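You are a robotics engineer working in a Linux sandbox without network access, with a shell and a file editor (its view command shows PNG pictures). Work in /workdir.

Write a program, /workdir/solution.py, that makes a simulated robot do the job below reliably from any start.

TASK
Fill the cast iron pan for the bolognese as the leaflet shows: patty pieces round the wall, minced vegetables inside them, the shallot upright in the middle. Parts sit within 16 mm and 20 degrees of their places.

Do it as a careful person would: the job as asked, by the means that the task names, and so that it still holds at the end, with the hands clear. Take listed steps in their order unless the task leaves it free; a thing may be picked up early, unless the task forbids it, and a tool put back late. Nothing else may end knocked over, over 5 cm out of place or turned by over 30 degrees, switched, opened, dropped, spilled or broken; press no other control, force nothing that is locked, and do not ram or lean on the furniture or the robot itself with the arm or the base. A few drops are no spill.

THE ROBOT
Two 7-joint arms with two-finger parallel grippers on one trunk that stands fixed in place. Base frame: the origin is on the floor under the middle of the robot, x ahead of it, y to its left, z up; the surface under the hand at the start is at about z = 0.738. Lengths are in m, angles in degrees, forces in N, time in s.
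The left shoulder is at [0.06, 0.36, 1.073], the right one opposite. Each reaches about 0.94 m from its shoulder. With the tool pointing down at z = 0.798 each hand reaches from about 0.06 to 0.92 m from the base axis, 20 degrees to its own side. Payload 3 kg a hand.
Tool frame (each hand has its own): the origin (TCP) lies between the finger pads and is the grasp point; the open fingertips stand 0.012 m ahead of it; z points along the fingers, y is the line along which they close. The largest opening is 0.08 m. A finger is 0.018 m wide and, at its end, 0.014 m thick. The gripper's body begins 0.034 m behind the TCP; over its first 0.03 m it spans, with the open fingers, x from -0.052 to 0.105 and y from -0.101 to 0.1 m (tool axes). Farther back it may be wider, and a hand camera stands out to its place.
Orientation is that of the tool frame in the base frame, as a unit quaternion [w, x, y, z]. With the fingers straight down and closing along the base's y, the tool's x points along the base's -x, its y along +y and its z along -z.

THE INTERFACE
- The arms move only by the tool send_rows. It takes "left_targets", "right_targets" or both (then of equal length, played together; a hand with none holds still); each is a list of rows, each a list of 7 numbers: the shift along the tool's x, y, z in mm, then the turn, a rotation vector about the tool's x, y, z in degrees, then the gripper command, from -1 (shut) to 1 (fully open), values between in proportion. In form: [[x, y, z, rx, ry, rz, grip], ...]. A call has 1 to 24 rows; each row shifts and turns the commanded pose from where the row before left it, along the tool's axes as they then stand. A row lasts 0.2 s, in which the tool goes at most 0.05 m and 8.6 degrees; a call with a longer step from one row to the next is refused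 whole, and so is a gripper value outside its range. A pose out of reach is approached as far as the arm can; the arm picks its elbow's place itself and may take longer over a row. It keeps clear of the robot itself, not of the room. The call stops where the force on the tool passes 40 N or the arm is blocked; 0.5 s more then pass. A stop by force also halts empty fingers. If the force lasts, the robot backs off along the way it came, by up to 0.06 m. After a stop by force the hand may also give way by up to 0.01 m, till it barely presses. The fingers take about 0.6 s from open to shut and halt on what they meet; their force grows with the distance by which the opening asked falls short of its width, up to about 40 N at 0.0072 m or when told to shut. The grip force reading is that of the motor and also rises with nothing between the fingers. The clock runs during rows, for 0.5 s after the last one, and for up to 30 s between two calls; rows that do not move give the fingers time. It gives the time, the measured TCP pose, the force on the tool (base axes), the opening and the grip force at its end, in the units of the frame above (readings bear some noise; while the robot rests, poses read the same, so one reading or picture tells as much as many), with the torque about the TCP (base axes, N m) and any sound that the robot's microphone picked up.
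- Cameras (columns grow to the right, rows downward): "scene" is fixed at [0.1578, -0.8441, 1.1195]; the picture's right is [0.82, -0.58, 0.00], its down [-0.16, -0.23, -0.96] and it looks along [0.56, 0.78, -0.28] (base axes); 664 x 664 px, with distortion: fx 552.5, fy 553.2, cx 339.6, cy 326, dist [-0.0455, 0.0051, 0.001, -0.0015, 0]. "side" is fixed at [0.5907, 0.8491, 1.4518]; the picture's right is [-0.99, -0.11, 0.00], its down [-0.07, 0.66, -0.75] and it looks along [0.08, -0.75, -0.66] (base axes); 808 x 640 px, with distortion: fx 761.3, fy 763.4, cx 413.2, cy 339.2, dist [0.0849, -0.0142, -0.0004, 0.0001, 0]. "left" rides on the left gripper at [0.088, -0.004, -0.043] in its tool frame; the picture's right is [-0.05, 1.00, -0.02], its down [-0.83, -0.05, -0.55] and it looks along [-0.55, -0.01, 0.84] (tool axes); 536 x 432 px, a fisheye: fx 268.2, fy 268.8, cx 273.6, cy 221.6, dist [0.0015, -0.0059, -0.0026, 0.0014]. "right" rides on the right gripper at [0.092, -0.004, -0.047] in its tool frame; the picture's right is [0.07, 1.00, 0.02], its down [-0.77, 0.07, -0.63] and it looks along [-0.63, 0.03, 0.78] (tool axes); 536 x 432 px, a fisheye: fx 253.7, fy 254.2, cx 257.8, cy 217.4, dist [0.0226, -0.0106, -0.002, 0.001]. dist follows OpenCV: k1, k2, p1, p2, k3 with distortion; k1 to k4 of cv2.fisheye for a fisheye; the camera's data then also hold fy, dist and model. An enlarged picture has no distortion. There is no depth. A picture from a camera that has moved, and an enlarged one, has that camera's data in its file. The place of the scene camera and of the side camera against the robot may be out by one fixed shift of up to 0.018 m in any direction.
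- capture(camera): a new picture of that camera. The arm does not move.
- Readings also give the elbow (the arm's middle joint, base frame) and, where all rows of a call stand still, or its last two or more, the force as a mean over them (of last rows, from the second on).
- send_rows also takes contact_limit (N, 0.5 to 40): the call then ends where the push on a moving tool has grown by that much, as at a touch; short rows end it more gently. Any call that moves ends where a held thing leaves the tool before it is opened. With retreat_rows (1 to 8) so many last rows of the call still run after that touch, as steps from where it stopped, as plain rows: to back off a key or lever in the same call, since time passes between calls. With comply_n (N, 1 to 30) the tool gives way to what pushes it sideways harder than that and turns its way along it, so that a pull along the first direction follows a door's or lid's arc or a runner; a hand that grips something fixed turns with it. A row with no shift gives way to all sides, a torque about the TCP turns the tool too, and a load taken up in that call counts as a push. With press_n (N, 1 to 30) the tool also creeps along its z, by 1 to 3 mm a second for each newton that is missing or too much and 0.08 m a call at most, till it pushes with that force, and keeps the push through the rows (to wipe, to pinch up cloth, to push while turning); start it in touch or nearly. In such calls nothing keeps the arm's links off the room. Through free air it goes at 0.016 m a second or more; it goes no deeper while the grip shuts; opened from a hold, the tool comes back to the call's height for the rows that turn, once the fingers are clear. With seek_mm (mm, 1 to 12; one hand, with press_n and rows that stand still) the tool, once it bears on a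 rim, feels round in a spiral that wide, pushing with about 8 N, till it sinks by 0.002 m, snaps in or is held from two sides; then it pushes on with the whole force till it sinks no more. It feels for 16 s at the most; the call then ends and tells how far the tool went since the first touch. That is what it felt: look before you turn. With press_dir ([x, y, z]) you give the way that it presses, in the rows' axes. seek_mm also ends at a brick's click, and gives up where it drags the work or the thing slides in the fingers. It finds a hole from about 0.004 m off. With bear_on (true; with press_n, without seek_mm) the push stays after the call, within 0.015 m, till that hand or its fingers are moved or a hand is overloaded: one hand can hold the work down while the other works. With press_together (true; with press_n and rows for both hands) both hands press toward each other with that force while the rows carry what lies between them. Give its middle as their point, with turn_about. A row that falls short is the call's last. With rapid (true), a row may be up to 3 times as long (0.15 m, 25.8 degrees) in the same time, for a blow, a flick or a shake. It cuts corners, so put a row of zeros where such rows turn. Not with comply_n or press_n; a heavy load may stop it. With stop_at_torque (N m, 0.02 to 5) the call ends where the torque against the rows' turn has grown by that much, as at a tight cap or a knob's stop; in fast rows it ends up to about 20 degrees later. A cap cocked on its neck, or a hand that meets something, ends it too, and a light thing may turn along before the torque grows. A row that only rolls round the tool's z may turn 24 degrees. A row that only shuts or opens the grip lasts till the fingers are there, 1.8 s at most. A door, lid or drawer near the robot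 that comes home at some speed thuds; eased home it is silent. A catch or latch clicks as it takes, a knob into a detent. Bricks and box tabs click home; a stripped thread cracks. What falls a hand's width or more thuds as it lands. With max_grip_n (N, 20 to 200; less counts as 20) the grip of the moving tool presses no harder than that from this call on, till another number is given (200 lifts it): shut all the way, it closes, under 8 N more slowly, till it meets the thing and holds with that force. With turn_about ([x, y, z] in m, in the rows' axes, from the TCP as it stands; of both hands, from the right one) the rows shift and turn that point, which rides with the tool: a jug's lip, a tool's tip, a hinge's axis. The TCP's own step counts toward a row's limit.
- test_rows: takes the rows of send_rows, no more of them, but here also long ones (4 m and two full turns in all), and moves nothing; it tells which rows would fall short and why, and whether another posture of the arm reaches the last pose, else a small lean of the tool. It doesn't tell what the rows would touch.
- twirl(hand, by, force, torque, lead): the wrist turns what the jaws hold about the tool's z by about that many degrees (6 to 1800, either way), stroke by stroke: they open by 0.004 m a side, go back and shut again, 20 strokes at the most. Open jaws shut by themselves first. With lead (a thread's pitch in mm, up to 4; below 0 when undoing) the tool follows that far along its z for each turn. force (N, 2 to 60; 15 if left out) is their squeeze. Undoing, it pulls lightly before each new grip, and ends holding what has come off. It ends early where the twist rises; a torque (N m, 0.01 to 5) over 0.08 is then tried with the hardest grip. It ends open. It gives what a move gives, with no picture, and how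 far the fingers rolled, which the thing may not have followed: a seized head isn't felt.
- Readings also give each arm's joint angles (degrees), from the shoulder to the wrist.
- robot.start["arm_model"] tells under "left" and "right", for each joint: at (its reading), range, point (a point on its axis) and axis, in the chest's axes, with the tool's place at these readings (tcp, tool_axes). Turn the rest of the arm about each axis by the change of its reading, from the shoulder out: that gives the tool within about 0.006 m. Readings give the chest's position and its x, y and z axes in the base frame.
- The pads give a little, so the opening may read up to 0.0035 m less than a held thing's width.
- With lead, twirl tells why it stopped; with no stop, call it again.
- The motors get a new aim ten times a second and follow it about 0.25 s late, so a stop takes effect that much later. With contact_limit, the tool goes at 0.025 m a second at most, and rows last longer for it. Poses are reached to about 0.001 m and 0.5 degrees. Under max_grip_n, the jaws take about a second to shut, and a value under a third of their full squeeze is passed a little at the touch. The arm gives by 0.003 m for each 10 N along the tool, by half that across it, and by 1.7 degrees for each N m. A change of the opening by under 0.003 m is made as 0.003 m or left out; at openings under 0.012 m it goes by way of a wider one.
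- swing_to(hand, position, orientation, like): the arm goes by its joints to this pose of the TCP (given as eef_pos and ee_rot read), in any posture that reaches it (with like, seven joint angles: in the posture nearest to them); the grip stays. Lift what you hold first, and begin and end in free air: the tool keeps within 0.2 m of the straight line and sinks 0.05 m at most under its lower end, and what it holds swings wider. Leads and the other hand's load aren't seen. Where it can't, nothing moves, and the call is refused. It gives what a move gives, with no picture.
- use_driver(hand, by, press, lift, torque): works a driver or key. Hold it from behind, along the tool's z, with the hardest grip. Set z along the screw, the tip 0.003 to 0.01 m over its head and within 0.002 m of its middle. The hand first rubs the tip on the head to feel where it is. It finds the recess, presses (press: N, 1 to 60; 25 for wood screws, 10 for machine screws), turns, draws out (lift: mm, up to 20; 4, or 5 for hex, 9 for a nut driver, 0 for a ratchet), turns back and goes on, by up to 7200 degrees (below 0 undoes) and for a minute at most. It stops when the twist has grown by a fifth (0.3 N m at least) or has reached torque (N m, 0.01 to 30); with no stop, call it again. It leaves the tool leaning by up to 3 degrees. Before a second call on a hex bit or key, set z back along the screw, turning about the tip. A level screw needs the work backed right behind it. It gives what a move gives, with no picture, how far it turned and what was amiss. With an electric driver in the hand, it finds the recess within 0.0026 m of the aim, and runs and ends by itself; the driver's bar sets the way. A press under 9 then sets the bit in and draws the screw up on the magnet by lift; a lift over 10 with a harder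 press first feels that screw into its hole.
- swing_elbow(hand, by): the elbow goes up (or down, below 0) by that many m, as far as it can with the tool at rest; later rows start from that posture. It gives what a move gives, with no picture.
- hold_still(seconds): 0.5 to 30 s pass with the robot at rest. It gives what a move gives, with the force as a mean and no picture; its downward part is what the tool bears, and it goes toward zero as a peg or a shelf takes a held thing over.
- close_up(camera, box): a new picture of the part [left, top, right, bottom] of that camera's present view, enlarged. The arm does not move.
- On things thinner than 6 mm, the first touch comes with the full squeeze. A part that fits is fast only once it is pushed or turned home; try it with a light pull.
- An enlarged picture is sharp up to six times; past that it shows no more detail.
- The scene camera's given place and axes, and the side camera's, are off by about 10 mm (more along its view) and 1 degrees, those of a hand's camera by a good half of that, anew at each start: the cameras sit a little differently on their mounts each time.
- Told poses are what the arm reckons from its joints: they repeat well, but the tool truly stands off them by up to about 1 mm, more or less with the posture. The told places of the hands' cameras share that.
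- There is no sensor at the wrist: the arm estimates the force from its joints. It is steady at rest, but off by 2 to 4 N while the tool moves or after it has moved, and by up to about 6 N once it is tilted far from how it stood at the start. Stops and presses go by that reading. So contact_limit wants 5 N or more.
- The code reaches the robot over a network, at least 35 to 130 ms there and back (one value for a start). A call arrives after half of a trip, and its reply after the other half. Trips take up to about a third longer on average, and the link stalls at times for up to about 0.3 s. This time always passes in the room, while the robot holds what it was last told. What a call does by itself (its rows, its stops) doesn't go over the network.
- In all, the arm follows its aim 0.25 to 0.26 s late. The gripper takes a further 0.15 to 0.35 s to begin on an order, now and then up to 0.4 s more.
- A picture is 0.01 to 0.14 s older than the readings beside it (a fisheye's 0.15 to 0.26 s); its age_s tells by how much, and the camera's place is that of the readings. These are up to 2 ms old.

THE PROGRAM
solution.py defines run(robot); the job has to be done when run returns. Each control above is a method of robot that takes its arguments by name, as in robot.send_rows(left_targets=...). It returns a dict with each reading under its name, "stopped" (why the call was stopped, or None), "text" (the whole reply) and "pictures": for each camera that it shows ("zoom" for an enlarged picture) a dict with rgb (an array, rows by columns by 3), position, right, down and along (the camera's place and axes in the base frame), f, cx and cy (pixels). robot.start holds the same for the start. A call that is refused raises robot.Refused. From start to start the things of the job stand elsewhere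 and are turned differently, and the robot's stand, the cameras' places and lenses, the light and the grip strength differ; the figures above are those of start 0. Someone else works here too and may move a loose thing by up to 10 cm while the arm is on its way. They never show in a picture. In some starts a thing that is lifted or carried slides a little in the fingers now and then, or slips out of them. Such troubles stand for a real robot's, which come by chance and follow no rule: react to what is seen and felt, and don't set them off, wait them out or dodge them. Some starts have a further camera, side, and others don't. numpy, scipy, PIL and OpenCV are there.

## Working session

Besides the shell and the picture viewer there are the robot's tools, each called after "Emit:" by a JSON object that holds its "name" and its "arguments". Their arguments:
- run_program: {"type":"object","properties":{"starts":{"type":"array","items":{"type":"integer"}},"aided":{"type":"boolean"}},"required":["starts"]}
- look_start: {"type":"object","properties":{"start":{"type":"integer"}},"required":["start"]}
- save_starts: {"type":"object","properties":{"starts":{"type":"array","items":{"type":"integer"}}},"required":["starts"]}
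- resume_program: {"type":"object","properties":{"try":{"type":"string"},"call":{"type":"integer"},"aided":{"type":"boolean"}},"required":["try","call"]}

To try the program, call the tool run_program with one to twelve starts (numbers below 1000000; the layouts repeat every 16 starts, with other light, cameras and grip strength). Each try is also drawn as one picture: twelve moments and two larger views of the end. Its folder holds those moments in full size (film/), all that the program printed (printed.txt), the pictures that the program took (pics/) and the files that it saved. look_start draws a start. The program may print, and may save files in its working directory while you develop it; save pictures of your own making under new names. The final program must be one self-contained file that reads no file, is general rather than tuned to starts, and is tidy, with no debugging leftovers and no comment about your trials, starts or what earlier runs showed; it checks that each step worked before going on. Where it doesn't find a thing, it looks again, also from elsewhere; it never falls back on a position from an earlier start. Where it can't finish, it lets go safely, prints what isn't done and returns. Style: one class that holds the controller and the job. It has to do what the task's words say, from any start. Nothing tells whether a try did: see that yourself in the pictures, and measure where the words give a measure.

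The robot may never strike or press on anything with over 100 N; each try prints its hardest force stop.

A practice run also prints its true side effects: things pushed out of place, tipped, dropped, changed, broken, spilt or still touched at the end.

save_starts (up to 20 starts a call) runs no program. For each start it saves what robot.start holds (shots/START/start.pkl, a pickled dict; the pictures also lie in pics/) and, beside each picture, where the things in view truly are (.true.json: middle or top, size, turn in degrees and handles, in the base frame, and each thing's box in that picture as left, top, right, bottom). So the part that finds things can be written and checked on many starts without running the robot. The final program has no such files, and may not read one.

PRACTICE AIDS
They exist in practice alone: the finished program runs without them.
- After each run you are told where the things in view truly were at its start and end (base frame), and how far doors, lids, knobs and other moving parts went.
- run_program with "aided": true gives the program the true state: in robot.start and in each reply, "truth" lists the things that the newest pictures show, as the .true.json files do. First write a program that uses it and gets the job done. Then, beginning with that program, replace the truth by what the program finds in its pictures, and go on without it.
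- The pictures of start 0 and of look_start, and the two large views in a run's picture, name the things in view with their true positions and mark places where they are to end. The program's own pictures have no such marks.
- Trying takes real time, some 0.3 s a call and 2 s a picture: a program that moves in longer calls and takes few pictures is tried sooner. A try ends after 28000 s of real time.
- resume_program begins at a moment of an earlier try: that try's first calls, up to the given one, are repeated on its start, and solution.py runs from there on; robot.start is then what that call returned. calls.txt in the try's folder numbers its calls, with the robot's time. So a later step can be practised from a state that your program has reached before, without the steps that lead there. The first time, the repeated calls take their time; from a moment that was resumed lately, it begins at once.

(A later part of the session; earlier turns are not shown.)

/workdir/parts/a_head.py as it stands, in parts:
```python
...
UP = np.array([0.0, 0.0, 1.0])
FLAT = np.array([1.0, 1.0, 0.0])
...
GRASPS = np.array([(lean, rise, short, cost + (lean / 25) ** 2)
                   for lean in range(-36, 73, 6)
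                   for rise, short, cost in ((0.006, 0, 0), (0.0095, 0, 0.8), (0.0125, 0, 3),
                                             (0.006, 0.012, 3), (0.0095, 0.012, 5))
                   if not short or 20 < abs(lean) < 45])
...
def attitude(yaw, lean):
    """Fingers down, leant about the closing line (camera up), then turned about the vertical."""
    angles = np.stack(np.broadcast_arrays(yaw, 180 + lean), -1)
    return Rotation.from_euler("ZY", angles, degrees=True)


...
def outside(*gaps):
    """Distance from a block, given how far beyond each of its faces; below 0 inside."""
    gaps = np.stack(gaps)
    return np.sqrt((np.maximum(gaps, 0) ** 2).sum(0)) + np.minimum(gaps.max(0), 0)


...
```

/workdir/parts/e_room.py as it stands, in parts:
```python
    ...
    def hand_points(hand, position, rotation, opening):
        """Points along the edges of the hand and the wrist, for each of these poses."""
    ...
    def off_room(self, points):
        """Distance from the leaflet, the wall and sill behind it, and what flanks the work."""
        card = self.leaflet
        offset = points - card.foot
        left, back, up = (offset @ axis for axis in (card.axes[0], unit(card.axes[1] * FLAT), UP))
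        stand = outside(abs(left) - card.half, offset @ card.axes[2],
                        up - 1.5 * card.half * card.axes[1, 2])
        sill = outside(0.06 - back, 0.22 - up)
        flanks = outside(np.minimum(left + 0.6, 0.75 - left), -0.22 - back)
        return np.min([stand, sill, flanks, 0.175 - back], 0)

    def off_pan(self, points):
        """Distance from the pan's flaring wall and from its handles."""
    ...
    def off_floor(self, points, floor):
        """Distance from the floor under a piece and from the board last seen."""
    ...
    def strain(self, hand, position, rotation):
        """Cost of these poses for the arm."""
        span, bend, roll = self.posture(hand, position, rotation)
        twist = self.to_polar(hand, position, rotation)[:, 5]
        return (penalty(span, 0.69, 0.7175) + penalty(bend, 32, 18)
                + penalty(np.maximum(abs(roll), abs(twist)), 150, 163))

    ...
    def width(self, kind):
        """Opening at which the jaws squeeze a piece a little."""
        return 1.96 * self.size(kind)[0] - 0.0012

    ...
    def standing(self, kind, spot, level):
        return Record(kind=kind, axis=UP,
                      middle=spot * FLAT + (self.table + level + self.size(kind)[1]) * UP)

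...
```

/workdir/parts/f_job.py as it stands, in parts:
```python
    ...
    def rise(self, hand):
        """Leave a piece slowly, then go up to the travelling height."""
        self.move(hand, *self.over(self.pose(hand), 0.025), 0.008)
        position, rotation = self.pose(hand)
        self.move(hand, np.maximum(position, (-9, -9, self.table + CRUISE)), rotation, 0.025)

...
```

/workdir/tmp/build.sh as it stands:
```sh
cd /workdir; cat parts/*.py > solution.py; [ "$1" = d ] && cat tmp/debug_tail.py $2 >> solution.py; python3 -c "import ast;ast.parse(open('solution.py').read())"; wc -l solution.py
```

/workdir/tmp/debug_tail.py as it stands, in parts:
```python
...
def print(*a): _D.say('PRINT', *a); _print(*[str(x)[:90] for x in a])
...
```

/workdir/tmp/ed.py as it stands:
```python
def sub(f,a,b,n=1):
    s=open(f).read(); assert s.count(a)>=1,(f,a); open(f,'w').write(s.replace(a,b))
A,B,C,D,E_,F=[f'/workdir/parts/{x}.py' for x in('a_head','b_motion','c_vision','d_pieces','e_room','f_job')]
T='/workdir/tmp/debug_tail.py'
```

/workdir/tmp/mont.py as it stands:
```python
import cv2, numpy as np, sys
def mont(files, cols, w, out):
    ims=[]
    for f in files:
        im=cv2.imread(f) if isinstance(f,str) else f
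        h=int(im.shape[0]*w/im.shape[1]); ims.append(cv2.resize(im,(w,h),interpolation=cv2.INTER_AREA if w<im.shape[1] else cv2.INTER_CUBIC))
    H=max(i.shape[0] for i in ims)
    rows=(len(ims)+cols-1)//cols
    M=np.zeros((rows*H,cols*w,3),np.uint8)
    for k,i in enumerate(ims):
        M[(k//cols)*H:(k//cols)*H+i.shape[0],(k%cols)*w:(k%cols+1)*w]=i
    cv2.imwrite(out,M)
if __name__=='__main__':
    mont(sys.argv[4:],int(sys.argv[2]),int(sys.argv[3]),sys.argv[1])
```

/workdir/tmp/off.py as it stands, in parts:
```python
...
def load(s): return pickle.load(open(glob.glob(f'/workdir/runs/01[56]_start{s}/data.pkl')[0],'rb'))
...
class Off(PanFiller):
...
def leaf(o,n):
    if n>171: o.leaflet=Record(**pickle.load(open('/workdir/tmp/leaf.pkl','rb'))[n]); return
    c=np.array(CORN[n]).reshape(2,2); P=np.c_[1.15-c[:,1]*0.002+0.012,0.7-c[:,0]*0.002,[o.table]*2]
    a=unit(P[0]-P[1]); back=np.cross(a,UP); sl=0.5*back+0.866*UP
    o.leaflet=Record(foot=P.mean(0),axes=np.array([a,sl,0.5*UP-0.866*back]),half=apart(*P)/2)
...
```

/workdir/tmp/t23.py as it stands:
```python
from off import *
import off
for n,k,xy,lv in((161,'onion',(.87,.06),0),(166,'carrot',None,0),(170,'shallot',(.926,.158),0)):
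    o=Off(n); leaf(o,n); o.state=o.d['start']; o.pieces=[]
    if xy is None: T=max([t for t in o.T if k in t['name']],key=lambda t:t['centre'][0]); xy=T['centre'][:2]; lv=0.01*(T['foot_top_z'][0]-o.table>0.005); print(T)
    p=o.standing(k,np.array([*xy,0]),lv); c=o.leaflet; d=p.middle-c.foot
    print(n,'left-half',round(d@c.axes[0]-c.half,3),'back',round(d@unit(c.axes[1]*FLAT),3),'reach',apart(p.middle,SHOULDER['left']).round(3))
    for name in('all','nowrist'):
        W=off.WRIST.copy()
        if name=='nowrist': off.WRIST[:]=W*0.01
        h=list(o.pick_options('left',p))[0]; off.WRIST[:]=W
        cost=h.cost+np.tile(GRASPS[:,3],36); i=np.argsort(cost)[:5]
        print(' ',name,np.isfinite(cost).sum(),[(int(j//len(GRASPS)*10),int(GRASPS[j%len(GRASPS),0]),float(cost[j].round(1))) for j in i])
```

```bash
cd /workdir/tmp; python3 - <<'E'
from ed import *
sub(E_,'outside(0.06 - back, 0.22 - up)','outside(0.09 - back, 0.27 - up)')
E
python3 t23.py | head -2; cat > t25.py <<'E'
from off import *
n=161; o=Off(n); leaf(o,n); o.state=o.d['start']; o.pieces=[]
print([(t['name'],t['centre']) for t in o.T if t['centre'][0]>0.8 and t['centre'][1]>-0.1], o.leaflet.foot,o.leaflet.half)
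p=o.standing('onion',np.array([.87,.06,0]),0.01)
yaw = np.repeat(np.arange(0, 360, 10), len(GRASPS)); lean, rise, short, _ = np.tile(GRASPS, (36, 1)).T
for lv in(0,0.01):
  p=o.standing('onion',np.array([.87,.06,0]),lv)
  R=attitude(yaw,lean); P=p.middle+rise[:,None]*UP-short[:,None]*R.apply(UP)*FLAT
  s=o.strain('left',P,R); pts=o.hand_points('left',P,R,o.width('onion')+0.012); rm=o.off_room(pts); fl=o.off_floor(pts,o.table+lv).min(1)
  ok=np.isfinite(s)&(fl>0.001); i=np.flatnonzero(ok)[np.argsort(-rm.min(1)[ok])[:6]]
  for j in i: print(lv,yaw[j],lean[j],rise[j],short[j],s[j].round(1),rm[j].min().round(4),rm[j].argmin(),len(rm[j]),o.off_pan(pts[j]).min().round(3))
E
python3 t25.py;  python3 t15.py 161 166
```

```text
161 left-half 0.03 back 0.036 reach 0.864
  all 0 [(0, -36, inf), (0, -36, inf), (0, -36, inf), (0, -36, inf), (0, -36, inf)]
[('minced celery portion', [0.861, 0.128, 0.757])] [ 0.83 -0.2   0.75] 0.23200215516240366
0 310 -30.0 0.0095 0.012 4.3 0.0012 115 468 0.063
0 320 -30.0 0.0095 0.012 3.1 -0.0022 115 468 0.054
0 320 -24.0 0.0095 0.012 6.7 -0.0025 115 468 0.057
0 320 -24.0 0.006 0.012 7.0 -0.0025 115 468 0.056
0 310 -30.0 0.0095 0.0 6.5 -0.0035 115 468 0.063
0 310 -30.0 0.0125 0.0 6.2 -0.0035 115 468 0.063
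0.01 300 -30.0 0.0095 0.012 7.2 0.0067 115 468 0.069
0.01 310 -30.0 0.0095 0.012 3.5 0.0012 115 468 0.063
0.01 310 -30.0 0.0125 0.0 5.2 -0.0019 115 468 0.063
0.01 320 -30.0 0.0095 0.012 2.5 -0.0022 115 468 0.058
0.01 320 -24.0 0.006 0.012 6.0 -0.0025 115 468 0.06
0.01 320 -24.0 0.0095 0.012 5.6 -0.0025 115 468 0.062
161 6s rpa4/36 lpa4/6 rpa4/0 lpa5/6 rpa8/6 lpa4/0 rpa4/6 lpa4/6 rpa5/0 rpa11/24 rca0/6 lce1/0 ron0/0 rca6/0 lce15/24 lon*31/30 ron8/18 lsh4/24
166 6s rpa4/36 lpa4/12 rpa5/0 lpa4/24 rpa2/30 lpa4/12 rpa4/6 lpa4/0 rpa4/12 lpa10/30 rca0/0 rce0/0 ron0/6 lce0/6 lon8/12 lca*30/36 rca8/12 lsh4/24
```

```bash
cd /workdir; sh tmp/build.sh d
```

```text
1354 solution.py
```

Emit:
{"name": "run_program", "arguments": {"starts": [208,209,210,211,212,214,216,217,218,219,220,222]}}

```text
start 208: the program ran to its end; ended at 1227 s after 786 calls; force stops 0; side effects: none; picture: runs/018_start208/film.png
truly, at the start (base frame, m): cast iron pan middle [0.706, 0.001, 0.768], turned -88.0 degrees; patty piece middle [0.675, -0.286, 0.76], turned 136.0 degrees; patty piece middle [0.632, 0.412, 0.755], turned -105.0 degrees; patty piece middle [0.55, -0.252, 0.76], turned -131.0 degrees; patty piece middle [0.641, 0.331, 0.76], turned 45.0 degrees; patty piece middle [0.822, -0.355, 0.76], turned 150.0 degrees; patty piece middle [0.624, 0.263, 0.76], turned -9.0 degrees; patty piece middle [0.783, -0.475, 0.75], turned -161.0 degrees; patty piece middle [0.739, 0.45, 0.76], turned 69.0 degrees; patty piece middle [0.681, -0.412, 0.76], turned -92.0 degrees; patty piece middle [0.731, 0.291, 0.76], turned -134.0 degrees; minced carrot portion middle [0.684, -0.233, 0.759], turned -32.0 degrees; minced celery portion middle [0.915, 0.314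, 0.759], turned -111.0 degrees; minced onion portion middle [0.607, -0.419, 0.759], turned -66.0 degrees; minced carrot portion middle [0.923, 0.416, 0.754], turned 1.0 degrees; minced celery portion middle [0.838, 0.167, 0.753], turned 89.0 degrees
truly, at the end (base frame, m): cast iron pan middle [0.706, 0.001, 0.768], turned -88.0 degrees; patty piece middle [0.706, -0.104, 0.755], turned 146.0 degrees; patty piece middle [0.603, 0.031, 0.755], turned -115.0 degrees; patty piece middle [0.642, -0.087, 0.755], turned -120.0 degrees; patty piece middle [0.702, 0.107, 0.755], turned 25.0 degrees; patty piece middle [0.803, -0.031, 0.755], turned 179.0 degrees; patty piece middle [0.804, 0.034, 0.755], turned -59.0 degrees; patty piece middle [0.767, -0.085, 0.755], turned -131.0 degrees; patty piece middle [0.641, 0.084, 0.755], turned 69.0 degrees; patty piece middle [0.605, -0.035, 0.755], turned -61.0 degrees; patty piece middle [0.764, 0.087, 0.755], turned -153.0 degrees; minced carrot portion middle [0.706, -0.047, 0.754], turned -24.0 degrees; minced celery portion middle [0.662, 0.024, 0.754], turned 9.0 degrees; minced onion portion middle [0.666, -0.023, 0.754], turned -26.0 degrees; minced carrot portion middle [0.705, 0.048, 0.754], turned 117.0 degrees; minced celery portion middle [0.747, -0.016, 0.754], turned 109.0 degrees
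Trying again: no piece can be brought to an open place
Trying again: no piece can be brought to an open place
Trying again: the carrot slipped from the fingers
Trying again: the carrot slipped from the fingers
The pan is filled.

start 209: the program ran to its end; ended at 1226 s after 776 calls; force stops 0; side effects: none; picture: runs/018_start209/film.png
truly, at the start (base frame, m): cast iron pan middle [0.658, -0.194, 0.777], turned -94.0 degrees; patty piece middle [0.525, -0.611, 0.768], turned 64.0 degrees; patty piece middle [0.565, 0.025, 0.768], turned -136.0 degrees; patty piece middle [0.64, -0.555, 0.768], turned 100.0 degrees; patty piece middle [0.527, 0.109, 0.768], turned -143.0 degrees; patty piece middle [0.672, -0.646, 0.768], turned 25.0 degrees; patty piece middle [0.648, 0.088, 0.768], turned -171.0 degrees; patty piece middle [0.777, -0.621, 0.768], turned 51.0 degrees; patty piece middle [0.642, 0.161, 0.768], turned -108.0 degrees; patty piece middle [0.639, -0.444, 0.768], turned -126.0 degrees; patty piece middle [0.628, 0.239, 0.768], turned 72.0 degrees; minced carrot portion middle [0.821, -0.487, 0.767], turned -32.0 degrees; minced celery portion middle [0.727, 0.067, 0.767], turned 15.0 degrees; minced onion portion middle [0.808, -0.546, 0.767], turned -22.0 degrees; minced carrot portion middle [0.746, -0.542, 0.767], turned 46.0 degrees; minced celery portion middle [0.861, 0.128, 0.757], turned -175.0 degrees
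truly, at the end (base frame, m): cast iron pan middle [0.658, -0.194, 0.777], turned -94.0 degrees; patty piece middle [0.763, -0.167, 0.763], turned -46.0 degrees; patty piece middle [0.56, -0.155, 0.763], turned -155.0 degrees; patty piece middle [0.651, -0.296, 0.763], turned 130.0 degrees; patty piece middle [0.59, -0.276, 0.763], turned -174.0 degrees; patty piece middle [0.758, -0.233, 0.763], turned 75.0 degrees; patty piece middle [0.663, -0.09, 0.763], turned 177.0 degrees; patty piece middle [0.715, -0.284, 0.763], turned 81.0 degrees; patty piece middle [0.602, -0.104, 0.763], turned -128.0 degrees; patty piece middle [0.726, -0.113, 0.763], turned -175.0 degrees; patty piece middle [0.558, -0.22, 0.763], turned 32.0 degrees; minced carrot portion middle [0.662, -0.147, 0.762], turned -2.0 degrees; minced celery portion middle [0.619, -0.168, 0.762], turned -5.0 degrees; minced onion portion middle [0.702, -0.172, 0.762], turned 8.0 degrees; minced carrot portion middle [0.655, -0.241, 0.762], turned 76.0 degrees; minced celery portion middle [0.699, -0.223, 0.762], turned 165.0 degrees
Trying again: no piece can be brought to an open place
Trying again: no piece can be brought to an open place
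Trying again: no piece can be brought to an open place
Trying again: no piece can be brought to an open place
Trying again: no piece can be brought to an open place
Trying again: no piece can be brought to an open place
Trying again: no piece can be brought to an open place
Trying again: no piece can be brought to an open place
Trying again: no piece can be brought to an open place
Trying again: no piece can be brought to an open place
Trying again: no piece can be brought to an open place
Trying again: no piece can be brought to an open place
Trying again: no piece can be brought to an open place
Not done: the pan still lacks 1 patty, 1 onion, 1 shallot

start 210: the program ran to its end; ended at 1149 s after 776 calls; force stops 0; side effects: none; picture: runs/018_start210/film.png
truly, at the start (base frame, m): cast iron pan middle [0.642, -0.071, 0.762], turned -97.0 degrees; patty piece middle [0.563, -0.398, 0.753], turned 102.0 degrees; patty piece middle [0.555, 0.333, 0.753], turned 130.0 degrees; patty piece middle [0.658, -0.367, 0.753], turned -13.0 degrees; patty piece middle [0.494, 0.253, 0.753], turned -152.0 degrees; patty piece middle [0.495, -0.397, 0.753], turned 127.0 degrees; patty piece middle [0.489, 0.305, 0.753], turned 52.0 degrees; patty piece middle [0.712, -0.516, 0.753], turned 31.0 degrees; patty piece middle [0.629, 0.147, 0.753], turned -44.0 degrees; patty piece middle [0.716, -0.471, 0.753], turned 92.0 degrees; patty piece middle [0.543, 0.232, 0.753], turned 117.0 degrees; minced carrot portion middle [0.719, -0.405, 0.752], turned -18.0 degrees; minced celery portion middle [0.565, -0.491, 0.752], turned 58.0 degrees; minced onion portion middle [0.761, 0.342, 0.752], turned 65.0 degrees; minced carrot portion middle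 [0.613, -0.431, 0.752], turned -17.0 degrees; minced celery portion middle [0.699, 0.352, 0.752], turned -9.0 degrees
truly, at the end (base frame, m): cast iron pan middle [0.642, -0.071, 0.762], turned -97.0 degrees; patty piece middle [0.573, -0.146, 0.749], turned 131.0 degrees; patty piece middle [0.59, 0.021, 0.749], turned 100.0 degrees; patty piece middle [0.692, -0.163, 0.749], turned -3.0 degrees; patty piece middle [0.538, -0.09, 0.749], turned -152.0 degrees; patty piece middle [0.743, -0.051, 0.749], turned -52.0 degrees; patty piece middle [0.711, 0.005, 0.749], turned -19.0 degrees; patty piece middle [0.735, -0.114, 0.749], turned 70.0 degrees; patty piece middle [0.654, 0.032, 0.749], turned -54.0 degrees; patty piece middle [0.629, -0.172, 0.749], turned 112.0 degrees; patty piece middle [0.548, -0.024, 0.749], turned 86.0 degrees; minced carrot portion middle [0.647, -0.025, 0.748], turned 12.0 degrees; minced celery portion middle [0.678, -0.098, 0.748], turned 88.0 degrees; minced onion portion middle [0.683, -0.052, 0.748], turned 35.0 degrees; minced carrot portion middle [0.637, -0.117, 0.748], turned 34.0 degrees; minced celery portion middle [0.604, -0.042, 0.748], turned -88.0 degrees
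Trying again: the celery slipped from the fingers
The pan is filled.

start 211: the program ran to its end; ended at 1143 s after 719 calls; force stops 0; side effects: none; picture: runs/018_start211/film.png
truly, at the start (base frame, m): cast iron pan middle [0.739, -0.146, 0.761], turned -72.0 degrees; patty piece middle [0.632, -0.492, 0.754], turned 66.0 degrees; patty piece middle [0.524, 0.265, 0.754], turned 94.0 degrees; patty piece middle [0.711, -0.587, 0.754], turned -117.0 degrees; patty piece middle [0.556, 0.127, 0.754], turned 108.0 degrees; patty piece middle [0.905, -0.491, 0.754], turned 128.0 degrees; patty piece middle [0.55, 0.022, 0.749], turned -157.0 degrees; patty piece middle [0.718, -0.501, 0.754], turned -160.0 degrees; patty piece middle [0.668, 0.27, 0.754], turned -86.0 degrees; patty piece middle [0.637, -0.446, 0.754], turned -112.0 degrees; patty piece middle [0.664, 0.089, 0.754], turned -55.0 degrees; minced carrot portion middle [0.786, 0.214, 0.753], turned 33.0 degrees; minced celery portion middle [0.844, -0.461, 0.753], turned 28.0 degrees; minced onion portion middle [0.738, -0.35, 0.748], turned -93.0 degrees; minced carrot portion middle [0.718, 0.271, 0.753], turned -180.0 degrees; minced celery portion middle [0.793, -0.539, 0.753], turned 21.0 degrees
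truly, at the end (base frame, m): cast iron pan middle [0.739, -0.146, 0.761], turned -72.0 degrees; patty piece middle [0.77, -0.238, 0.749], turned 85.0 degrees; patty piece middle [0.82, -0.204, 0.749], turned 54.0 degrees; patty piece middle [0.768, -0.053, 0.749], turned -77.0 degrees; patty piece middle [0.643, -0.146, 0.749], turned -2.0 degrees; patty piece middle [0.816, -0.086, 0.749], turned 177.0 degrees; patty piece middle [0.709, -0.241, 0.749], turned -179.0 degrees; patty piece middle [0.66, -0.204, 0.749], turned -140.0 degrees; patty piece middle [0.658, -0.088, 0.749], turned -116.0 degrees; patty piece middle [0.839, -0.146, 0.749], turned -13.0 degrees; patty piece middle [0.708, -0.054, 0.749], turned -55.0 degrees; minced carrot portion middle [0.725, -0.105, 0.748], turned 3.0 degrees; minced celery portion middle [0.782, -0.153, 0.748], turned 48.0 degrees; minced onion portion middle [0.709, -0.18, 0.748], turned -2.0 degrees; minced carrot portion middle [0.752, -0.188, 0.748], turned 139.0 degrees; minced celery portion middle [0.697, -0.136, 0.748], turned 60.0 degrees
Trying again: the left hand did not get there: stopped in row 2 (left hand): the arm was b
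Trying again: the left hand did not get there: stopped in row 2 (left hand): the arm was b
Trying again: the left hand did not get there: stopped in row 2 (left hand): the arm was b
Not done: the left hand was stopped on its way back
The pan is filled.

start 212: the program ran to its end; ended at 1203 s after 762 calls; force stops 0; side effects: none; picture: runs/018_start212/film.png
truly, at the start (base frame, m): cast iron pan middle [0.684, 0.041, 0.773], turned -81.0 degrees; patty piece middle [0.561, -0.186, 0.767], turned 86.0 degrees; patty piece middle [0.606, 0.418, 0.767], turned 78.0 degrees; patty piece middle [0.608, -0.412, 0.767], turned 63.0 degrees; patty piece middle [0.588, 0.373, 0.767], turned -98.0 degrees; patty piece middle [0.887, -0.255, 0.756], turned -60.0 degrees; patty piece middle [0.639, 0.264, 0.767], turned 22.0 degrees; patty piece middle [0.66, -0.408, 0.767], turned -82.0 degrees; patty piece middle [0.673, 0.379, 0.767], turned -81.0 degrees; patty piece middle [0.787, -0.308, 0.767], turned 176.0 degrees; patty piece middle [0.661, 0.456, 0.767], turned 3.0 degrees; minced carrot portion middle [0.76, -0.375, 0.766], turned -129.0 degrees; minced celery portion middle [0.788, -0.243, 0.766], turned 105.0 degrees; minced onion portion middle [0.8, 0.286, 0.766], turned 96.0 degrees; minced carrot portion middle [0.839, 0.523, 0.766], turned -97.0 degrees; minced celery portion middle [0.781, -0.173, 0.766], turned 41.0 degrees
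truly, at the end (base frame, m): cast iron pan middle [0.684, 0.041, 0.773], turned -81.0 degrees; patty piece middle [0.594, 0.059, 0.761], turned 86.0 degrees; patty piece middle [0.727, 0.125, 0.761], turned -22.0 degrees; patty piece middle [0.599, -0.001, 0.761], turned 104.0 degrees; patty piece middle [0.779, 0.024, 0.761], turned 42.0 degrees; patty piece middle [0.64, -0.044, 0.761], turned 169.0 degrees; patty piece middle [0.669, 0.134, 0.761], turned 12.0 degrees; patty piece middle [0.752, -0.029, 0.761], turned -42.0 degrees; patty piece middle [0.773, 0.084, 0.761], turned -135.0 degrees; patty piece middle [0.698, -0.053, 0.761], turned -164.0 degrees; patty piece middle [0.618, 0.107, 0.761], turned -27.0 degrees; minced carrot portion middle [0.691, -0.002, 0.76], turned -99.0 degrees; minced celery portion middle [0.723, 0.027, 0.76], turned 126.0 degrees; minced onion portion middle [0.649, 0.015, 0.76], turned 75.0 degrees; minced carrot portion middle [0.677, 0.081, 0.76], turned -88.0 degrees; minced celery portion middle [0.644, 0.056, 0.76], turned 61.0 degrees
The pan is filled.

start 214: the program ran to its end; ended at 1658 s after 1016 calls; force stops 0; side effects: none; picture: runs/018_start214/film.png
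truly, at the start (base frame, m): cast iron pan middle [0.687, -0.111, 0.772], turned -77.0 degrees; patty piece middle [0.599, -0.327, 0.763], turned 64.0 degrees; patty piece middle [0.698, 0.135, 0.763], turned 95.0 degrees; patty piece middle [0.65, -0.365, 0.763], turned -151.0 degrees; patty piece middle [0.654, 0.278, 0.763], turned 42.0 degrees; patty piece middle [0.638, -0.424, 0.763], turned 40.0 degrees; patty piece middle [0.597, 0.179, 0.763], turned 131.0 degrees; patty piece middle [0.79, -0.557, 0.763], turned 83.0 degrees; patty piece middle [0.739, 0.306, 0.763], turned 163.0 degrees; patty piece middle [0.696, -0.424, 0.763], turned -84.0 degrees; patty piece middle [0.765, 0.163, 0.763], turned 80.0 degrees; minced carrot portion middle [0.813, -0.469, 0.762], turned -166.0 degrees; minced celery portion middle [0.672, -0.543, 0.762], turned -46.0 degrees; minced onion portion middle [0.628, -0.545, 0.762], turned 56.0 degrees; minced carrot portion middle [0.924, 0.185, 0.752], turned -17.0 degrees; minced celery portion middle [0.816, 0.325, 0.762], turned 54.0 degrees
truly, at the end (base frame, m): cast iron pan middle [0.687, -0.111, 0.772], turned -77.0 degrees; patty piece middle [0.645, -0.208, 0.759], turned 74.0 degrees; patty piece middle [0.663, -0.007, 0.759], turned 85.0 degrees; patty piece middle [0.596, -0.166, 0.759], turned -71.0 degrees; patty piece middle [0.729, -0.014, 0.759], turned 3.0 degrees; patty piece middle [0.791, -0.122, 0.759], turned 70.0 degrees; patty piece middle [0.608, -0.042, 0.759], turned 100.0 degrees; patty piece middle [0.764, -0.181, 0.759], turned 115.0 degrees; patty piece middle [0.581, -0.103, 0.759], turned 136.0 degrees; patty piece middle [0.71, -0.215, 0.759], turned -25.0 degrees; patty piece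 middle [0.779, -0.057, 0.759], turned 61.0 degrees; minced carrot portion middle [0.696, -0.157, 0.758], turned -136.0 degrees; minced celery portion middle [0.732, -0.125, 0.758], turned -7.0 degrees; minced onion portion middle [0.656, -0.144, 0.758], turned 44.0 degrees; minced carrot portion middle [0.675, -0.063, 0.758], turned -78.0 degrees; minced celery portion middle [0.641, -0.097, 0.758], turned 13.0 degrees
Trying again: the patty is no longer where it was seen
Trying again: no piece was seen well enough to take it
Trying again: no piece can be brought to an open place
Trying again: no piece can be brought to an open place
Trying again: no piece can be brought to an open place
Trying again: no piece can be brought to an open place
Trying again: no piece can be brought to an open place
Trying again: no piece can be brought to an open place
The pan is filled.

start 216: the program ran to its end; ended at 1191 s after 722 calls; force stops 0; side effects: none; picture: runs/018_start216/film.png
truly, at the start (base frame, m): cast iron pan middle [0.683, -0.066, 0.769], turned -84.0 degrees; patty piece middle [0.543, -0.299, 0.761], turned 41.0 degrees; patty piece middle [0.654, 0.384, 0.761], turned -82.0 degrees; patty piece middle [0.504, -0.483, 0.761], turned -59.0 degrees; patty piece middle [0.679, 0.255, 0.761], turned -69.0 degrees; patty piece middle [0.6, -0.442, 0.761], turned -104.0 degrees; patty piece middle [0.616, 0.183, 0.761], turned -139.0 degrees; patty piece middle [0.589, -0.495, 0.761], turned -90.0 degrees; patty piece middle [0.752, 0.282, 0.761], turned 67.0 degrees; patty piece middle [0.733, -0.524, 0.761], turned 87.0 degrees; patty piece middle [0.707, 0.195, 0.761], turned 61.0 degrees; minced carrot portion middle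 [0.515, -0.332, 0.76], turned -32.0 degrees; minced celery portion middle [0.614, -0.361, 0.76], turned -178.0 degrees; minced onion portion middle [0.826, -0.397, 0.75], turned 14.0 degrees; minced carrot portion middle [0.862, 0.163, 0.76], turned -157.0 degrees; minced celery portion middle [0.848, 0.315, 0.76], turned 22.0 degrees
truly, at the end (base frame, m): cast iron pan middle [0.683, -0.066, 0.769], turned -84.0 degrees; patty piece middle [0.63, -0.151, 0.756], turned 51.0 degrees; patty piece middle [0.615, 0.009, 0.756], turned -115.0 degrees; patty piece middle [0.75, -0.143, 0.756], turned 21.0 degrees; patty piece middle [0.673, 0.034, 0.756], turned -88.0 degrees; patty piece middle [0.783, -0.089, 0.756], turned 26.0 degrees; patty piece middle [0.774, -0.025, 0.756], turned 141.0 degrees; patty piece middle [0.589, -0.107, 0.756], turned -51.0 degrees; patty piece middle [0.734, 0.023, 0.756], turned 45.0 degrees; patty piece middle [0.692, -0.165, 0.756], turned 116.0 degrees; patty piece middle [0.586, -0.044, 0.756], turned 31.0 degrees; minced carrot portion middle [0.689, -0.112, 0.755], turned 19.0 degrees; minced celery portion middle [0.723, -0.087, 0.755], turned -162.0 degrees; minced onion portion middle [0.646, -0.094, 0.755], turned 34.0 degrees; minced carrot portion middle [0.677, -0.021, 0.755], turned -58.0 degrees; minced celery portion middle [0.64, -0.049, 0.755], turned -16.0 degrees
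Trying again: the carrot is no longer where it was seen
Trying again: no piece can be brought to an open place
The pan is filled.

start 217: the program ran to its end; ended at 1222 s after 753 calls; force stops 0; side effects: none; picture: runs/018_start217/film.png
truly, at the start (base frame, m): cast iron pan middle [0.724, -0.046, 0.771], turned -81.0 degrees; patty piece middle [0.67, -0.263, 0.764], turned -126.0 degrees; patty piece middle [0.669, 0.296, 0.764], turned 53.0 degrees; patty piece middle [0.848, -0.383, 0.764], turned 163.0 degrees; patty piece middle [0.551, 0.259, 0.764], turned 93.0 degrees; patty piece middle [0.662, -0.472, 0.764], turned 155.0 degrees; patty piece middle [0.662, 0.155, 0.764], turned 111.0 degrees; patty piece middle [0.778, -0.281, 0.764], turned 142.0 degrees; patty piece middle [0.559, 0.141, 0.764], turned 114.0 degrees; patty piece middle [0.673, -0.377, 0.764], turned -35.0 degrees; patty piece middle [0.635, 0.395, 0.764], turned 159.0 degrees; minced carrot portion middle [0.759, -0.483, 0.763], turned 93.0 degrees; minced celery portion middle [0.919, -0.257, 0.763], turned -79.0 degrees; minced onion portion middle [0.854, -0.455, 0.763], turned 8.0 degrees; minced carrot portion middle [0.751, 0.455, 0.753], turned -5.0 degrees; minced celery portion middle [0.794, 0.175, 0.763], turned 142.0 degrees
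truly, at the end (base frame, m): cast iron pan middle [0.724, -0.046, 0.771], turned -81.0 degrees; patty piece middle [0.819, -0.063, 0.759], turned 114.0 degrees; patty piece middle [0.77, 0.039, 0.759], turned 34.0 degrees; patty piece middle [0.633, -0.092, 0.759], turned 64.0 degrees; patty piece middle [0.812, -0.004, 0.759], turned 33.0 degrees; patty piece middle [0.674, -0.139, 0.759], turned -175.0 degrees; patty piece middle [0.624, -0.034, 0.759], turned 21.0 degrees; patty piece middle [0.736, -0.144, 0.759], turned 152.0 degrees; patty piece middle [0.705, 0.05, 0.759], turned 105.0 degrees; patty piece middle [0.792, -0.118, 0.759], turned -15.0 degrees; patty piece middle [0.65, 0.021, 0.759], turned 120.0 degrees; minced carrot portion middle [0.728, -0.09, 0.758], turned 124.0 degrees; minced celery portion middle [0.762, -0.063, 0.758], turned -91.0 degrees; minced onion portion middle [0.686, -0.074, 0.758], turned -63.0 degrees; minced carrot portion middle [0.715, -0.006, 0.758], turned -25.0 degrees; minced celery portion middle [0.679, -0.034, 0.758], turned 112.0 degrees
The pan is filled.

start 218: the program ran to its end; ended at 1241 s after 778 calls; force stops 0; side effects: none; picture: runs/018_start218/film.png
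truly, at the start (base frame, m): cast iron pan middle [0.684, -0.076, 0.772], turned -89.0 degrees; patty piece middle [0.685, -0.378, 0.764], turned 12.0 degrees; patty piece middle [0.62, 0.344, 0.764], turned 147.0 degrees; patty piece middle [0.469, -0.41, 0.764], turned -129.0 degrees; patty piece middle [0.713, 0.144, 0.764], turned -58.0 degrees; patty piece middle [0.623, -0.3, 0.764], turned -48.0 degrees; patty piece middle [0.616, 0.134, 0.764], turned 122.0 degrees; patty piece middle [0.553, -0.492, 0.764], turned -107.0 degrees; patty piece middle [0.588, 0.165, 0.764], turned 117.0 degrees; patty piece middle [0.529, -0.311, 0.764], turned 56.0 degrees; patty piece middle [0.687, 0.357, 0.764], turned -94.0 degrees; minced carrot portion middle [0.854, 0.145, 0.763], turned -35.0 degrees; minced celery portion middle [0.737, -0.456, 0.763], turned -61.0 degrees; minced onion portion middle [0.756, 0.246, 0.763], turned -10.0 degrees; minced carrot portion middle [0.687, -0.467, 0.763], turned -34.0 degrees; minced celery portion middle [0.864, 0.317, 0.763], turned 1.0 degrees
truly, at the end (base frame, m): cast iron pan middle [0.684, -0.076, 0.772], turned -89.0 degrees; patty piece middle [0.777, -0.106, 0.76], turned 32.0 degrees; patty piece middle [0.738, 0.004, 0.76], turned 87.0 degrees; patty piece middle [0.625, -0.161, 0.76], turned -59.0 degrees; patty piece middle [0.624, -0.001, 0.76], turned -85.0 degrees; patty piece middle [0.685, -0.176, 0.76], turned -17.0 degrees; patty piece middle [0.59, -0.05, 0.76], turned 104.0 degrees; patty piece middle [0.589, -0.111, 0.76], turned -67.0 degrees; patty piece middle [0.679, 0.022, 0.76], turned 97.0 degrees; patty piece middle [0.741, -0.154, 0.76], turned 145.0 degrees; patty piece middle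 [0.773, -0.045, 0.76], turned -146.0 degrees; minced carrot portion middle [0.681, -0.034, 0.759], turned 15.0 degrees; minced celery portion middle [0.721, -0.099, 0.759], turned -31.0 degrees; minced onion portion middle [0.72, -0.055, 0.759], turned -40.0 degrees; minced carrot portion middle [0.683, -0.122, 0.759], turned 14.0 degrees; minced celery portion middle [0.644, -0.056, 0.759], turned 52.0 degrees
Trying again: the patty is no longer where it was seen
The pan is filled.

start 219: the program ran to its end; ended at 1390 s after 852 calls; force stops 0; side effects: none; picture: runs/018_start219/film.png
truly, at the start (base frame, m): cast iron pan middle [0.704, -0.046, 0.763], turned -71.0 degrees; patty piece middle [0.766, -0.484, 0.755], turned 138.0 degrees; patty piece middle [0.561, 0.408, 0.755], turned 169.0 degrees; patty piece middle [0.613, -0.373, 0.755], turned 142.0 degrees; patty piece middle [0.56, 0.296, 0.755], turned 169.0 degrees; patty piece middle [0.655, -0.447, 0.755], turned 144.0 degrees; patty piece middle [0.6, 0.174, 0.755], turned 6.0 degrees; patty piece middle [0.838, -0.46, 0.755], turned 154.0 degrees; patty piece middle [0.529, 0.178, 0.755], turned -136.0 degrees; patty piece middle [0.708, -0.301, 0.755], turned -164.0 degrees; patty piece middle [0.68, 0.394, 0.755], turned -14.0 degrees; minced carrot portion middle [0.871, -0.349, 0.754], turned -58.0 degrees; minced celery portion middle [0.854, -0.277, 0.754], turned 164.0 degrees; minced onion portion middle [0.758, 0.385, 0.754], turned -108.0 degrees; minced carrot portion middle [0.711, 0.163, 0.754], turned 179.0 degrees; minced celery portion middle [0.889, -0.436, 0.754], turned -117.0 degrees
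truly, at the end (base frame, m): cast iron pan middle [0.704, -0.046, 0.763], turned -71.0 degrees; patty piece middle [0.783, -0.104, 0.751], turned 169.0 degrees; patty piece middle [0.62, 0.011, 0.751], turned 130.0 degrees; patty piece middle [0.803, -0.045, 0.751], turned -118.0 degrees; patty piece middle [0.601, -0.048, 0.751], turned 138.0 degrees; patty piece middle [0.621, -0.108, 0.751], turned -176.0 degrees; patty piece middle [0.67, 0.047, 0.751], turned -4.0 degrees; patty piece middle [0.735, -0.142, 0.751], turned 103.0 degrees; patty piece middle [0.783, 0.014, 0.751], turned -146.0 degrees; patty piece middle [0.672, -0.144, 0.751], turned -154.0 degrees; patty piece middle [0.73, 0.049, 0.751], turned -34.0 degrees; minced carrot portion middle [0.717, -0.09, 0.75], turned -137.0 degrees; minced celery portion middle [0.658, -0.039, 0.75], turned 94.0 degrees; minced onion portion middle [0.732, -0.014, 0.75], turned -138.0 degrees; minced carrot portion middle [0.687, -0.003, 0.75], turned 179.0 degrees; minced celery portion middle [0.747, -0.055, 0.75], turned -117.0 degrees
Trying again: no piece can be brought to an open place
Trying again: no piece can be brought to an open place
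The pan is filled.

start 220: the program ran to its end; ended at 1102 s after 738 calls; force stops 0; side effects: none; picture: runs/018_start220/film.png
truly, at the start (base frame, m): cast iron pan middle [0.691, -0.165, 0.777], turned -86.0 degrees; patty piece middle [0.553, -0.395, 0.763], turned 98.0 degrees; patty piece middle [0.615, 0.248, 0.768], turned 82.0 degrees; patty piece middle [0.577, -0.517, 0.768], turned -65.0 degrees; patty piece middle [0.636, 0.056, 0.768], turned -42.0 degrees; patty piece middle [0.713, -0.544, 0.768], turned 122.0 degrees; patty piece middle [0.553, 0.08, 0.768], turned -108.0 degrees; patty piece middle [0.733, -0.381, 0.768], turned 83.0 degrees; patty piece middle [0.677, 0.208, 0.768], turned -29.0 degrees; patty piece middle [0.864, -0.452, 0.768], turned -165.0 degrees; patty piece middle [0.571, 0.156, 0.768], turned 40.0 degrees; minced carrot portion middle [0.843, 0.172, 0.766], turned 178.0 degrees; minced celery portion middle [0.782, 0.064, 0.766], turned 167.0 degrees; minced onion portion middle [0.768, -0.539, 0.766], turned 0.0 degrees; minced carrot portion middle [0.818, -0.474, 0.766], turned 17.0 degrees; minced celery portion middle [0.761, -0.605, 0.766], turned 176.0 degrees
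truly, at the end (base frame, m): cast iron pan middle [0.691, -0.165, 0.777], turned -86.0 degrees; patty piece middle [0.636, -0.252, 0.764], turned 31.0 degrees; patty piece middle [0.596, -0.201, 0.764], turned 73.0 degrees; patty piece middle [0.744, -0.078, 0.764], turned -105.0 degrees; patty piece middle [0.785, -0.126, 0.764], turned -100.0 degrees; patty piece middle [0.756, -0.242, 0.764], turned -177.0 degrees; patty piece middle [0.589, -0.138, 0.764], turned -128.0 degrees; patty piece middle [0.698, -0.268, 0.764], turned 95.0 degrees; patty piece middle [0.624, -0.086, 0.764], turned -60.0 degrees; patty piece middle [0.79, -0.189, 0.764], turned -165.0 degrees; patty piece middle [0.682, -0.06, 0.764], turned 22.0 degrees; minced carrot portion middle [0.687, -0.118, 0.763], turned -114.0 degrees; minced celery portion middle [0.649, -0.144, 0.763], turned 106.0 degrees; minced onion portion middle [0.653, -0.19, 0.763], turned 31.0 degrees; minced carrot portion middle [0.694, -0.211, 0.763], turned 27.0 degrees; minced celery portion middle [0.733, -0.187, 0.763], turned -144.0 degrees
Trying again: the patty is no longer where it was seen
The pan is filled.

start 222: the program ran to its end; ended at 1248 s after 738 calls; force stops 0; side effects: none; picture: runs/018_start222/film.png
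truly, at the start (base frame, m): cast iron pan middle [0.723, -0.09, 0.776], turned -96.0 degrees; patty piece middle [0.906, -0.355, 0.768], turned -31.0 degrees; patty piece middle [0.642, 0.338, 0.768], turned 68.0 degrees; patty piece middle [0.674, -0.418, 0.768], turned 109.0 degrees; patty piece middle [0.591, 0.25, 0.768], turned 108.0 degrees; patty piece middle [0.749, -0.517, 0.768], turned -14.0 degrees; patty piece middle [0.588, 0.161, 0.768], turned -139.0 degrees; patty piece middle [0.634, -0.373, 0.768], turned -67.0 degrees; patty piece middle [0.682, 0.129, 0.768], turned 165.0 degrees; patty piece middle [0.718, -0.317, 0.768], turned 22.0 degrees; patty piece middle [0.651, 0.198, 0.768], turned -112.0 degrees; minced carrot portion middle [0.745, 0.259, 0.767], turned -51.0 degrees; minced celery portion middle [0.816, 0.286, 0.767], turned -45.0 degrees; minced onion portion middle [0.663, -0.542, 0.767], turned 24.0 degrees; minced carrot portion middle [0.692, -0.502, 0.767], turned 12.0 degrees; minced celery portion middle [0.759, 0.394, 0.758], turned -72.0 degrees
truly, at the end (base frame, m): cast iron pan middle [0.723, -0.09, 0.776], turned -96.0 degrees; patty piece middle [0.656, -0.164, 0.763], turned -152.0 degrees; patty piece middle [0.629, -0.111, 0.763], turned 29.0 degrees; patty piece middle [0.712, -0.185, 0.763], turned 130.0 degrees; patty piece middle [0.674, -0.005, 0.763], turned 89.0 degrees; patty piece middle [0.788, -0.017, 0.763], turned -3.0 degrees; patty piece middle [0.818, -0.069, 0.763], turned -139.0 degrees; patty piece middle [0.813, -0.131, 0.763], turned 32.0 degrees; patty piece middle [0.733, 0.008, 0.763], turned 165.0 degrees; patty piece middle [0.769, -0.177, 0.763], turned 32.0 degrees; patty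 piece middle [0.633, -0.051, 0.763], turned -132.0 degrees; minced carrot portion middle [0.726, -0.047, 0.763], turned -82.0 degrees; minced celery portion middle [0.686, -0.065, 0.763], turned -25.0 degrees; minced onion portion middle [0.763, -0.073, 0.763], turned 115.0 degrees; minced carrot portion middle [0.717, -0.134, 0.763], turned 42.0 degrees; minced celery portion middle [0.759, 0.394, 0.758], turned -72.0 degrees
Trying again: no piece can be brought to an open place
Trying again: no piece can be brought to an open place
Trying again: no piece can be brought to an open place
Trying again: no piece can be brought to an open place
Trying again: no piece can be brought to an open place
Trying again: no piece can be brought to an open place
Trying again: no piece can be brought to an open place
Trying again: no piece can be brought to an open place
Trying again: no piece can be brought to an open place
Trying again: no piece can be brought to an open place
Trying again: no piece can be brought to an open place
Trying again: no piece can be brought to an open place
Trying again: no piece can be brought to an open place
Not done: the pan still lacks 1 celery, 1 shallot
```

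```bash
cd /workdir/runs; echo 211; grep -v "left the tool" 018_start211/log.txt | grep -B6 -A3 -m1 "arm was b" | cut -c1-330; grep "STOP.*arm was b" 018_start211/log.txt | cut -c1-12; grep -E "TAKE" 018_start211/log.txt | tail -3 | cut -c1-200
```

```text
211
[1039] TAKE right carrot [ 0.533 -0.176  0.742] t0 -> [ 0.753 -0.188  0.747] cost 7.9 lean 6/6 rise 12.5/13.5
[1046] CREEP [ 0.3  0.4 32.5] [-0.1  0.  -0.3] 0.4 [0.9, 1.5, 1.3]
[1055] PINCH 28.0 36.5:0.1 33.5:0.2 30.5:0.0 28.0:1.6 28.0:1.6m True
[1065] CREEP [ 0.6 -0.2 28.8] [-0.6 -0.4 -1.2] 0.2 [0.7, 2.2, 2.3]
[1070] CARRY 28.0:2.0 28.0:1.8
[1076] LOOK d78 F 2.9s ca(0.725,-0.104 z4.2 t1 D0.8) ce(0.698,-0.136 z4.6 t3 D0.9) ca(0.752,-0.188 z3.8 t2 D0.9) on(0.770,-0.114 z3.8 t4 D1.0) ce(0.782,-0.153 z4.7 t7 D1.1) on(0.709,-0.180 z3.4 t10 D1.2) pa(0.660,-0.087 z5.5 t8 D1.2) pa(0.663,-0.203 z4.7 t3 D1.2) pa(0.820,-0.086 z4.5 t2 D1.3) pa(0.770,-0.051 z5.6 t9 D1.3) pa(0.7
[1084] STOP left stopped in row 2 (left hand): the arm was blocked; the commanded pose is now the measured one [0.419, 0.5126, 0.9952] [-1.6, 2.3, -0.1]
[1084] PRINT Trying again: the left hand did not get there: stopped in row 2 (left hand): the arm was blocked; the commanded pose is now the measured one
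[1085] STOP left stopped in row 2 (left hand): the arm was blocked (forearm on something outside); the commanded pose is now the measured one [0.422, 0.5128, 0.9941] [-1.0, 0.3, -1.1]
[1085] PRINT Trying again: the left hand did not get there: stopped in row 2 (left hand): the arm was blocked (forearm on something outside); the commanded pose is now the measured one
[1084] STOP 
[1085] STOP 
[1087] STOP 
[1141] STOP 
[1142] STOP 
[972] TAKE left carrot [0.718 0.271 0.752] t0 -> [ 0.532 -0.176  0.742] cost 14.1 lean 6/6 rise 6.0/7.0
[1039] TAKE right carrot [ 0.533 -0.176  0.742] t0 -> [ 0.753 -0.188  0.747] cost 7.9 lean 6/6 rise 12.5/13.5
[1096] TAKE left shallot [0.875 0.269 0.756] t0 -> [ 0.739 -0.146  0.761] cost 8.0 lean 30/30 rise 9.5/10.5
```

View /workdir/runs/018_start211/film.png

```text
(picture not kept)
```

```bash
cd /workdir/tmp; cat > t26.py <<'E'
import pickle,glob,numpy as np,sys
np.set_printoptions(precision=2,suppress=True,linewidth=200)
for d in sorted(glob.glob(f'/workdir/runs/{sys.argv[1]}')):
    S=[pickle.load(open(f,'rb'))['state'] for f in sorted(glob.glob(d+'/d*.pkl'))]
    out=d[-3:]
    for h in('left','right'):
        E=np.array([s[h+'_elbow'] for s in S]); out+=f' {h} y {E[:,1].min():.2f}..{E[:,1].max():.2f} zmin {E[:,2].min():.2f} |'
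    print(out)
    if d.endswith(sys.argv[2]):
        for s in S[8::3]: print('  ',int(s['time']),np.array(s['left_eef_pos']),np.array(s['left_elbow']),np.array(s['left_joint angles']).round().astype(int))
E
python3 t26.py '018*' 211
```

```text
208 left y 0.23..0.54 zmin 1.05 | right y -0.52..-0.14 zmin 1.15 |
209 left y 0.05..0.36 zmin 1.11 | right y -0.51..-0.14 zmin 1.15 |
210 left y 0.07..0.32 zmin 1.09 | right y -0.49..-0.25 zmin 1.21 |
211 left y 0.17..0.60 zmin 1.08 | right y -0.52..-0.15 zmin 1.09 |
   171 [0.67 0.21 0.83] [0.32 0.39 1.26] [-20  43  44 108 -73  58 -54]
   210 [ 0.7  -0.17  0.96] [0.35 0.24 1.17] [   9   66   59   62  -64   60 -146]
   248 [0.41 0.51 1.  ] [-0.06  0.59  1.27] [-135   58  115  151  -53   73 -129]
   275 [0.41 0.51 1.  ] [-0.06  0.59  1.27] [-135   58  115  151  -53   73 -129]
   318 [0.41 0.51 1.  ] [-0.06  0.59  1.27] [-135   58  115  150  -53   73 -129]
   357 [0.41 0.51 1.  ] [-0.06  0.59  1.27] [-135   58  115  151  -54   73 -129]
   393 [0.41 0.51 1.  ] [-0.06  0.59  1.27] [-135   58  115  150  -54   73 -129]
   430 [0.67 0.09 0.8 ] [0.36 0.38 1.2 ] [-16  56  46  96 -50  51  -8]
   477 [0.61 0.09 0.83] [0.35 0.31 1.22] [ -1  52  41  87 -43  84  -7]
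   514 [ 0.69 -0.19  0.95] [0.33 0.21 1.17] [  16   64   53   61  -74   64 -108]
   557 [0.41 0.52 1.  ] [-0.06  0.58  1.28] [-135   57  115  150  -53   72  -99]
   588 [0.41 0.52 1.  ] [-0.06  0.59  1.28] [-135   57  115  150  -53   72  -98]
   631 [0.41 0.52 1.  ] [-0.06  0.59  1.27] [-135   57  115  150  -53   72  -98]
   672 [0.41 0.52 1.  ] [-0.06  0.59  1.28] [-135   57  115  150  -53   72  -98]
   712 [0.41 0.52 1.  ] [-0.06  0.59  1.28] [-135   57  115  150  -53   72  -98]
   751 [0.41 0.52 1.  ] [-0.06  0.59  1.27] [-135   57  115  150  -53   72  -98]
   791 [0.41 0.52 1.  ] [-0.06  0.59  1.27] [-135   57  115  150  -53   72  -98]
   822 [0.41 0.51 1.  ] [-0.06  0.59  1.27] [-135   57  115  150  -53   73  -98]
   872 [0.77 0.15 0.83] [0.37 0.39 1.17] [-17  64  54  84 -86  67 -73]
   915 [ 0.69 -0.19  0.95] [0.34 0.22 1.16] [  14   68   61   60  -83   69 -107]
   946 [ 0.77 -0.11  0.84] [0.37 0.26 1.08] [   4   83   65   54  -81   53 -151]
   976 [0.72 0.27 0.79] [0.34 0.47 1.19] [-34  59  51  96 -63  56 -66]
   1038 [0.41 0.51 1.  ] [-0.06  0.6   1.26] [-133   61  114  150  -55   76  -54]
   1075 [0.41 0.51 1.  ] [-0.06  0.6   1.26] [-133   61  114  150  -55   76  -54]
   1118 [ 0.74 -0.15  0.84] [0.37 0.25 1.09] [   7   81   63   59  -96   56 -117]
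212 left y 0.08..0.33 zmin 1.10 | right y -0.45..-0.20 zmin 1.12 |
214 left y 0.14..0.64 zmin 1.04 | right y -0.51..-0.24 zmin 1.16 |
216 left y 0.22..0.64 zmin 1.05 | right y -0.47..-0.20 zmin 1.13 |
217 left y 0.08..0.57 zmin 1.08 | right y -0.46..-0.20 zmin 1.10 |
218 left y 0.21..0.65 zmin 1.03 | right y -0.41..-0.23 zmin 1.19 |
219 left y 0.17..0.62 zmin 1.08 | right y -0.51..-0.05 zmin 1.08 |
220 left y 0.06..0.30 zmin 1.09 | right y -0.50..-0.18 zmin 1.12 |
222 left y 0.17..0.58 zmin 1.12 | right y -0.51..-0.17 zmin 1.11 |
```

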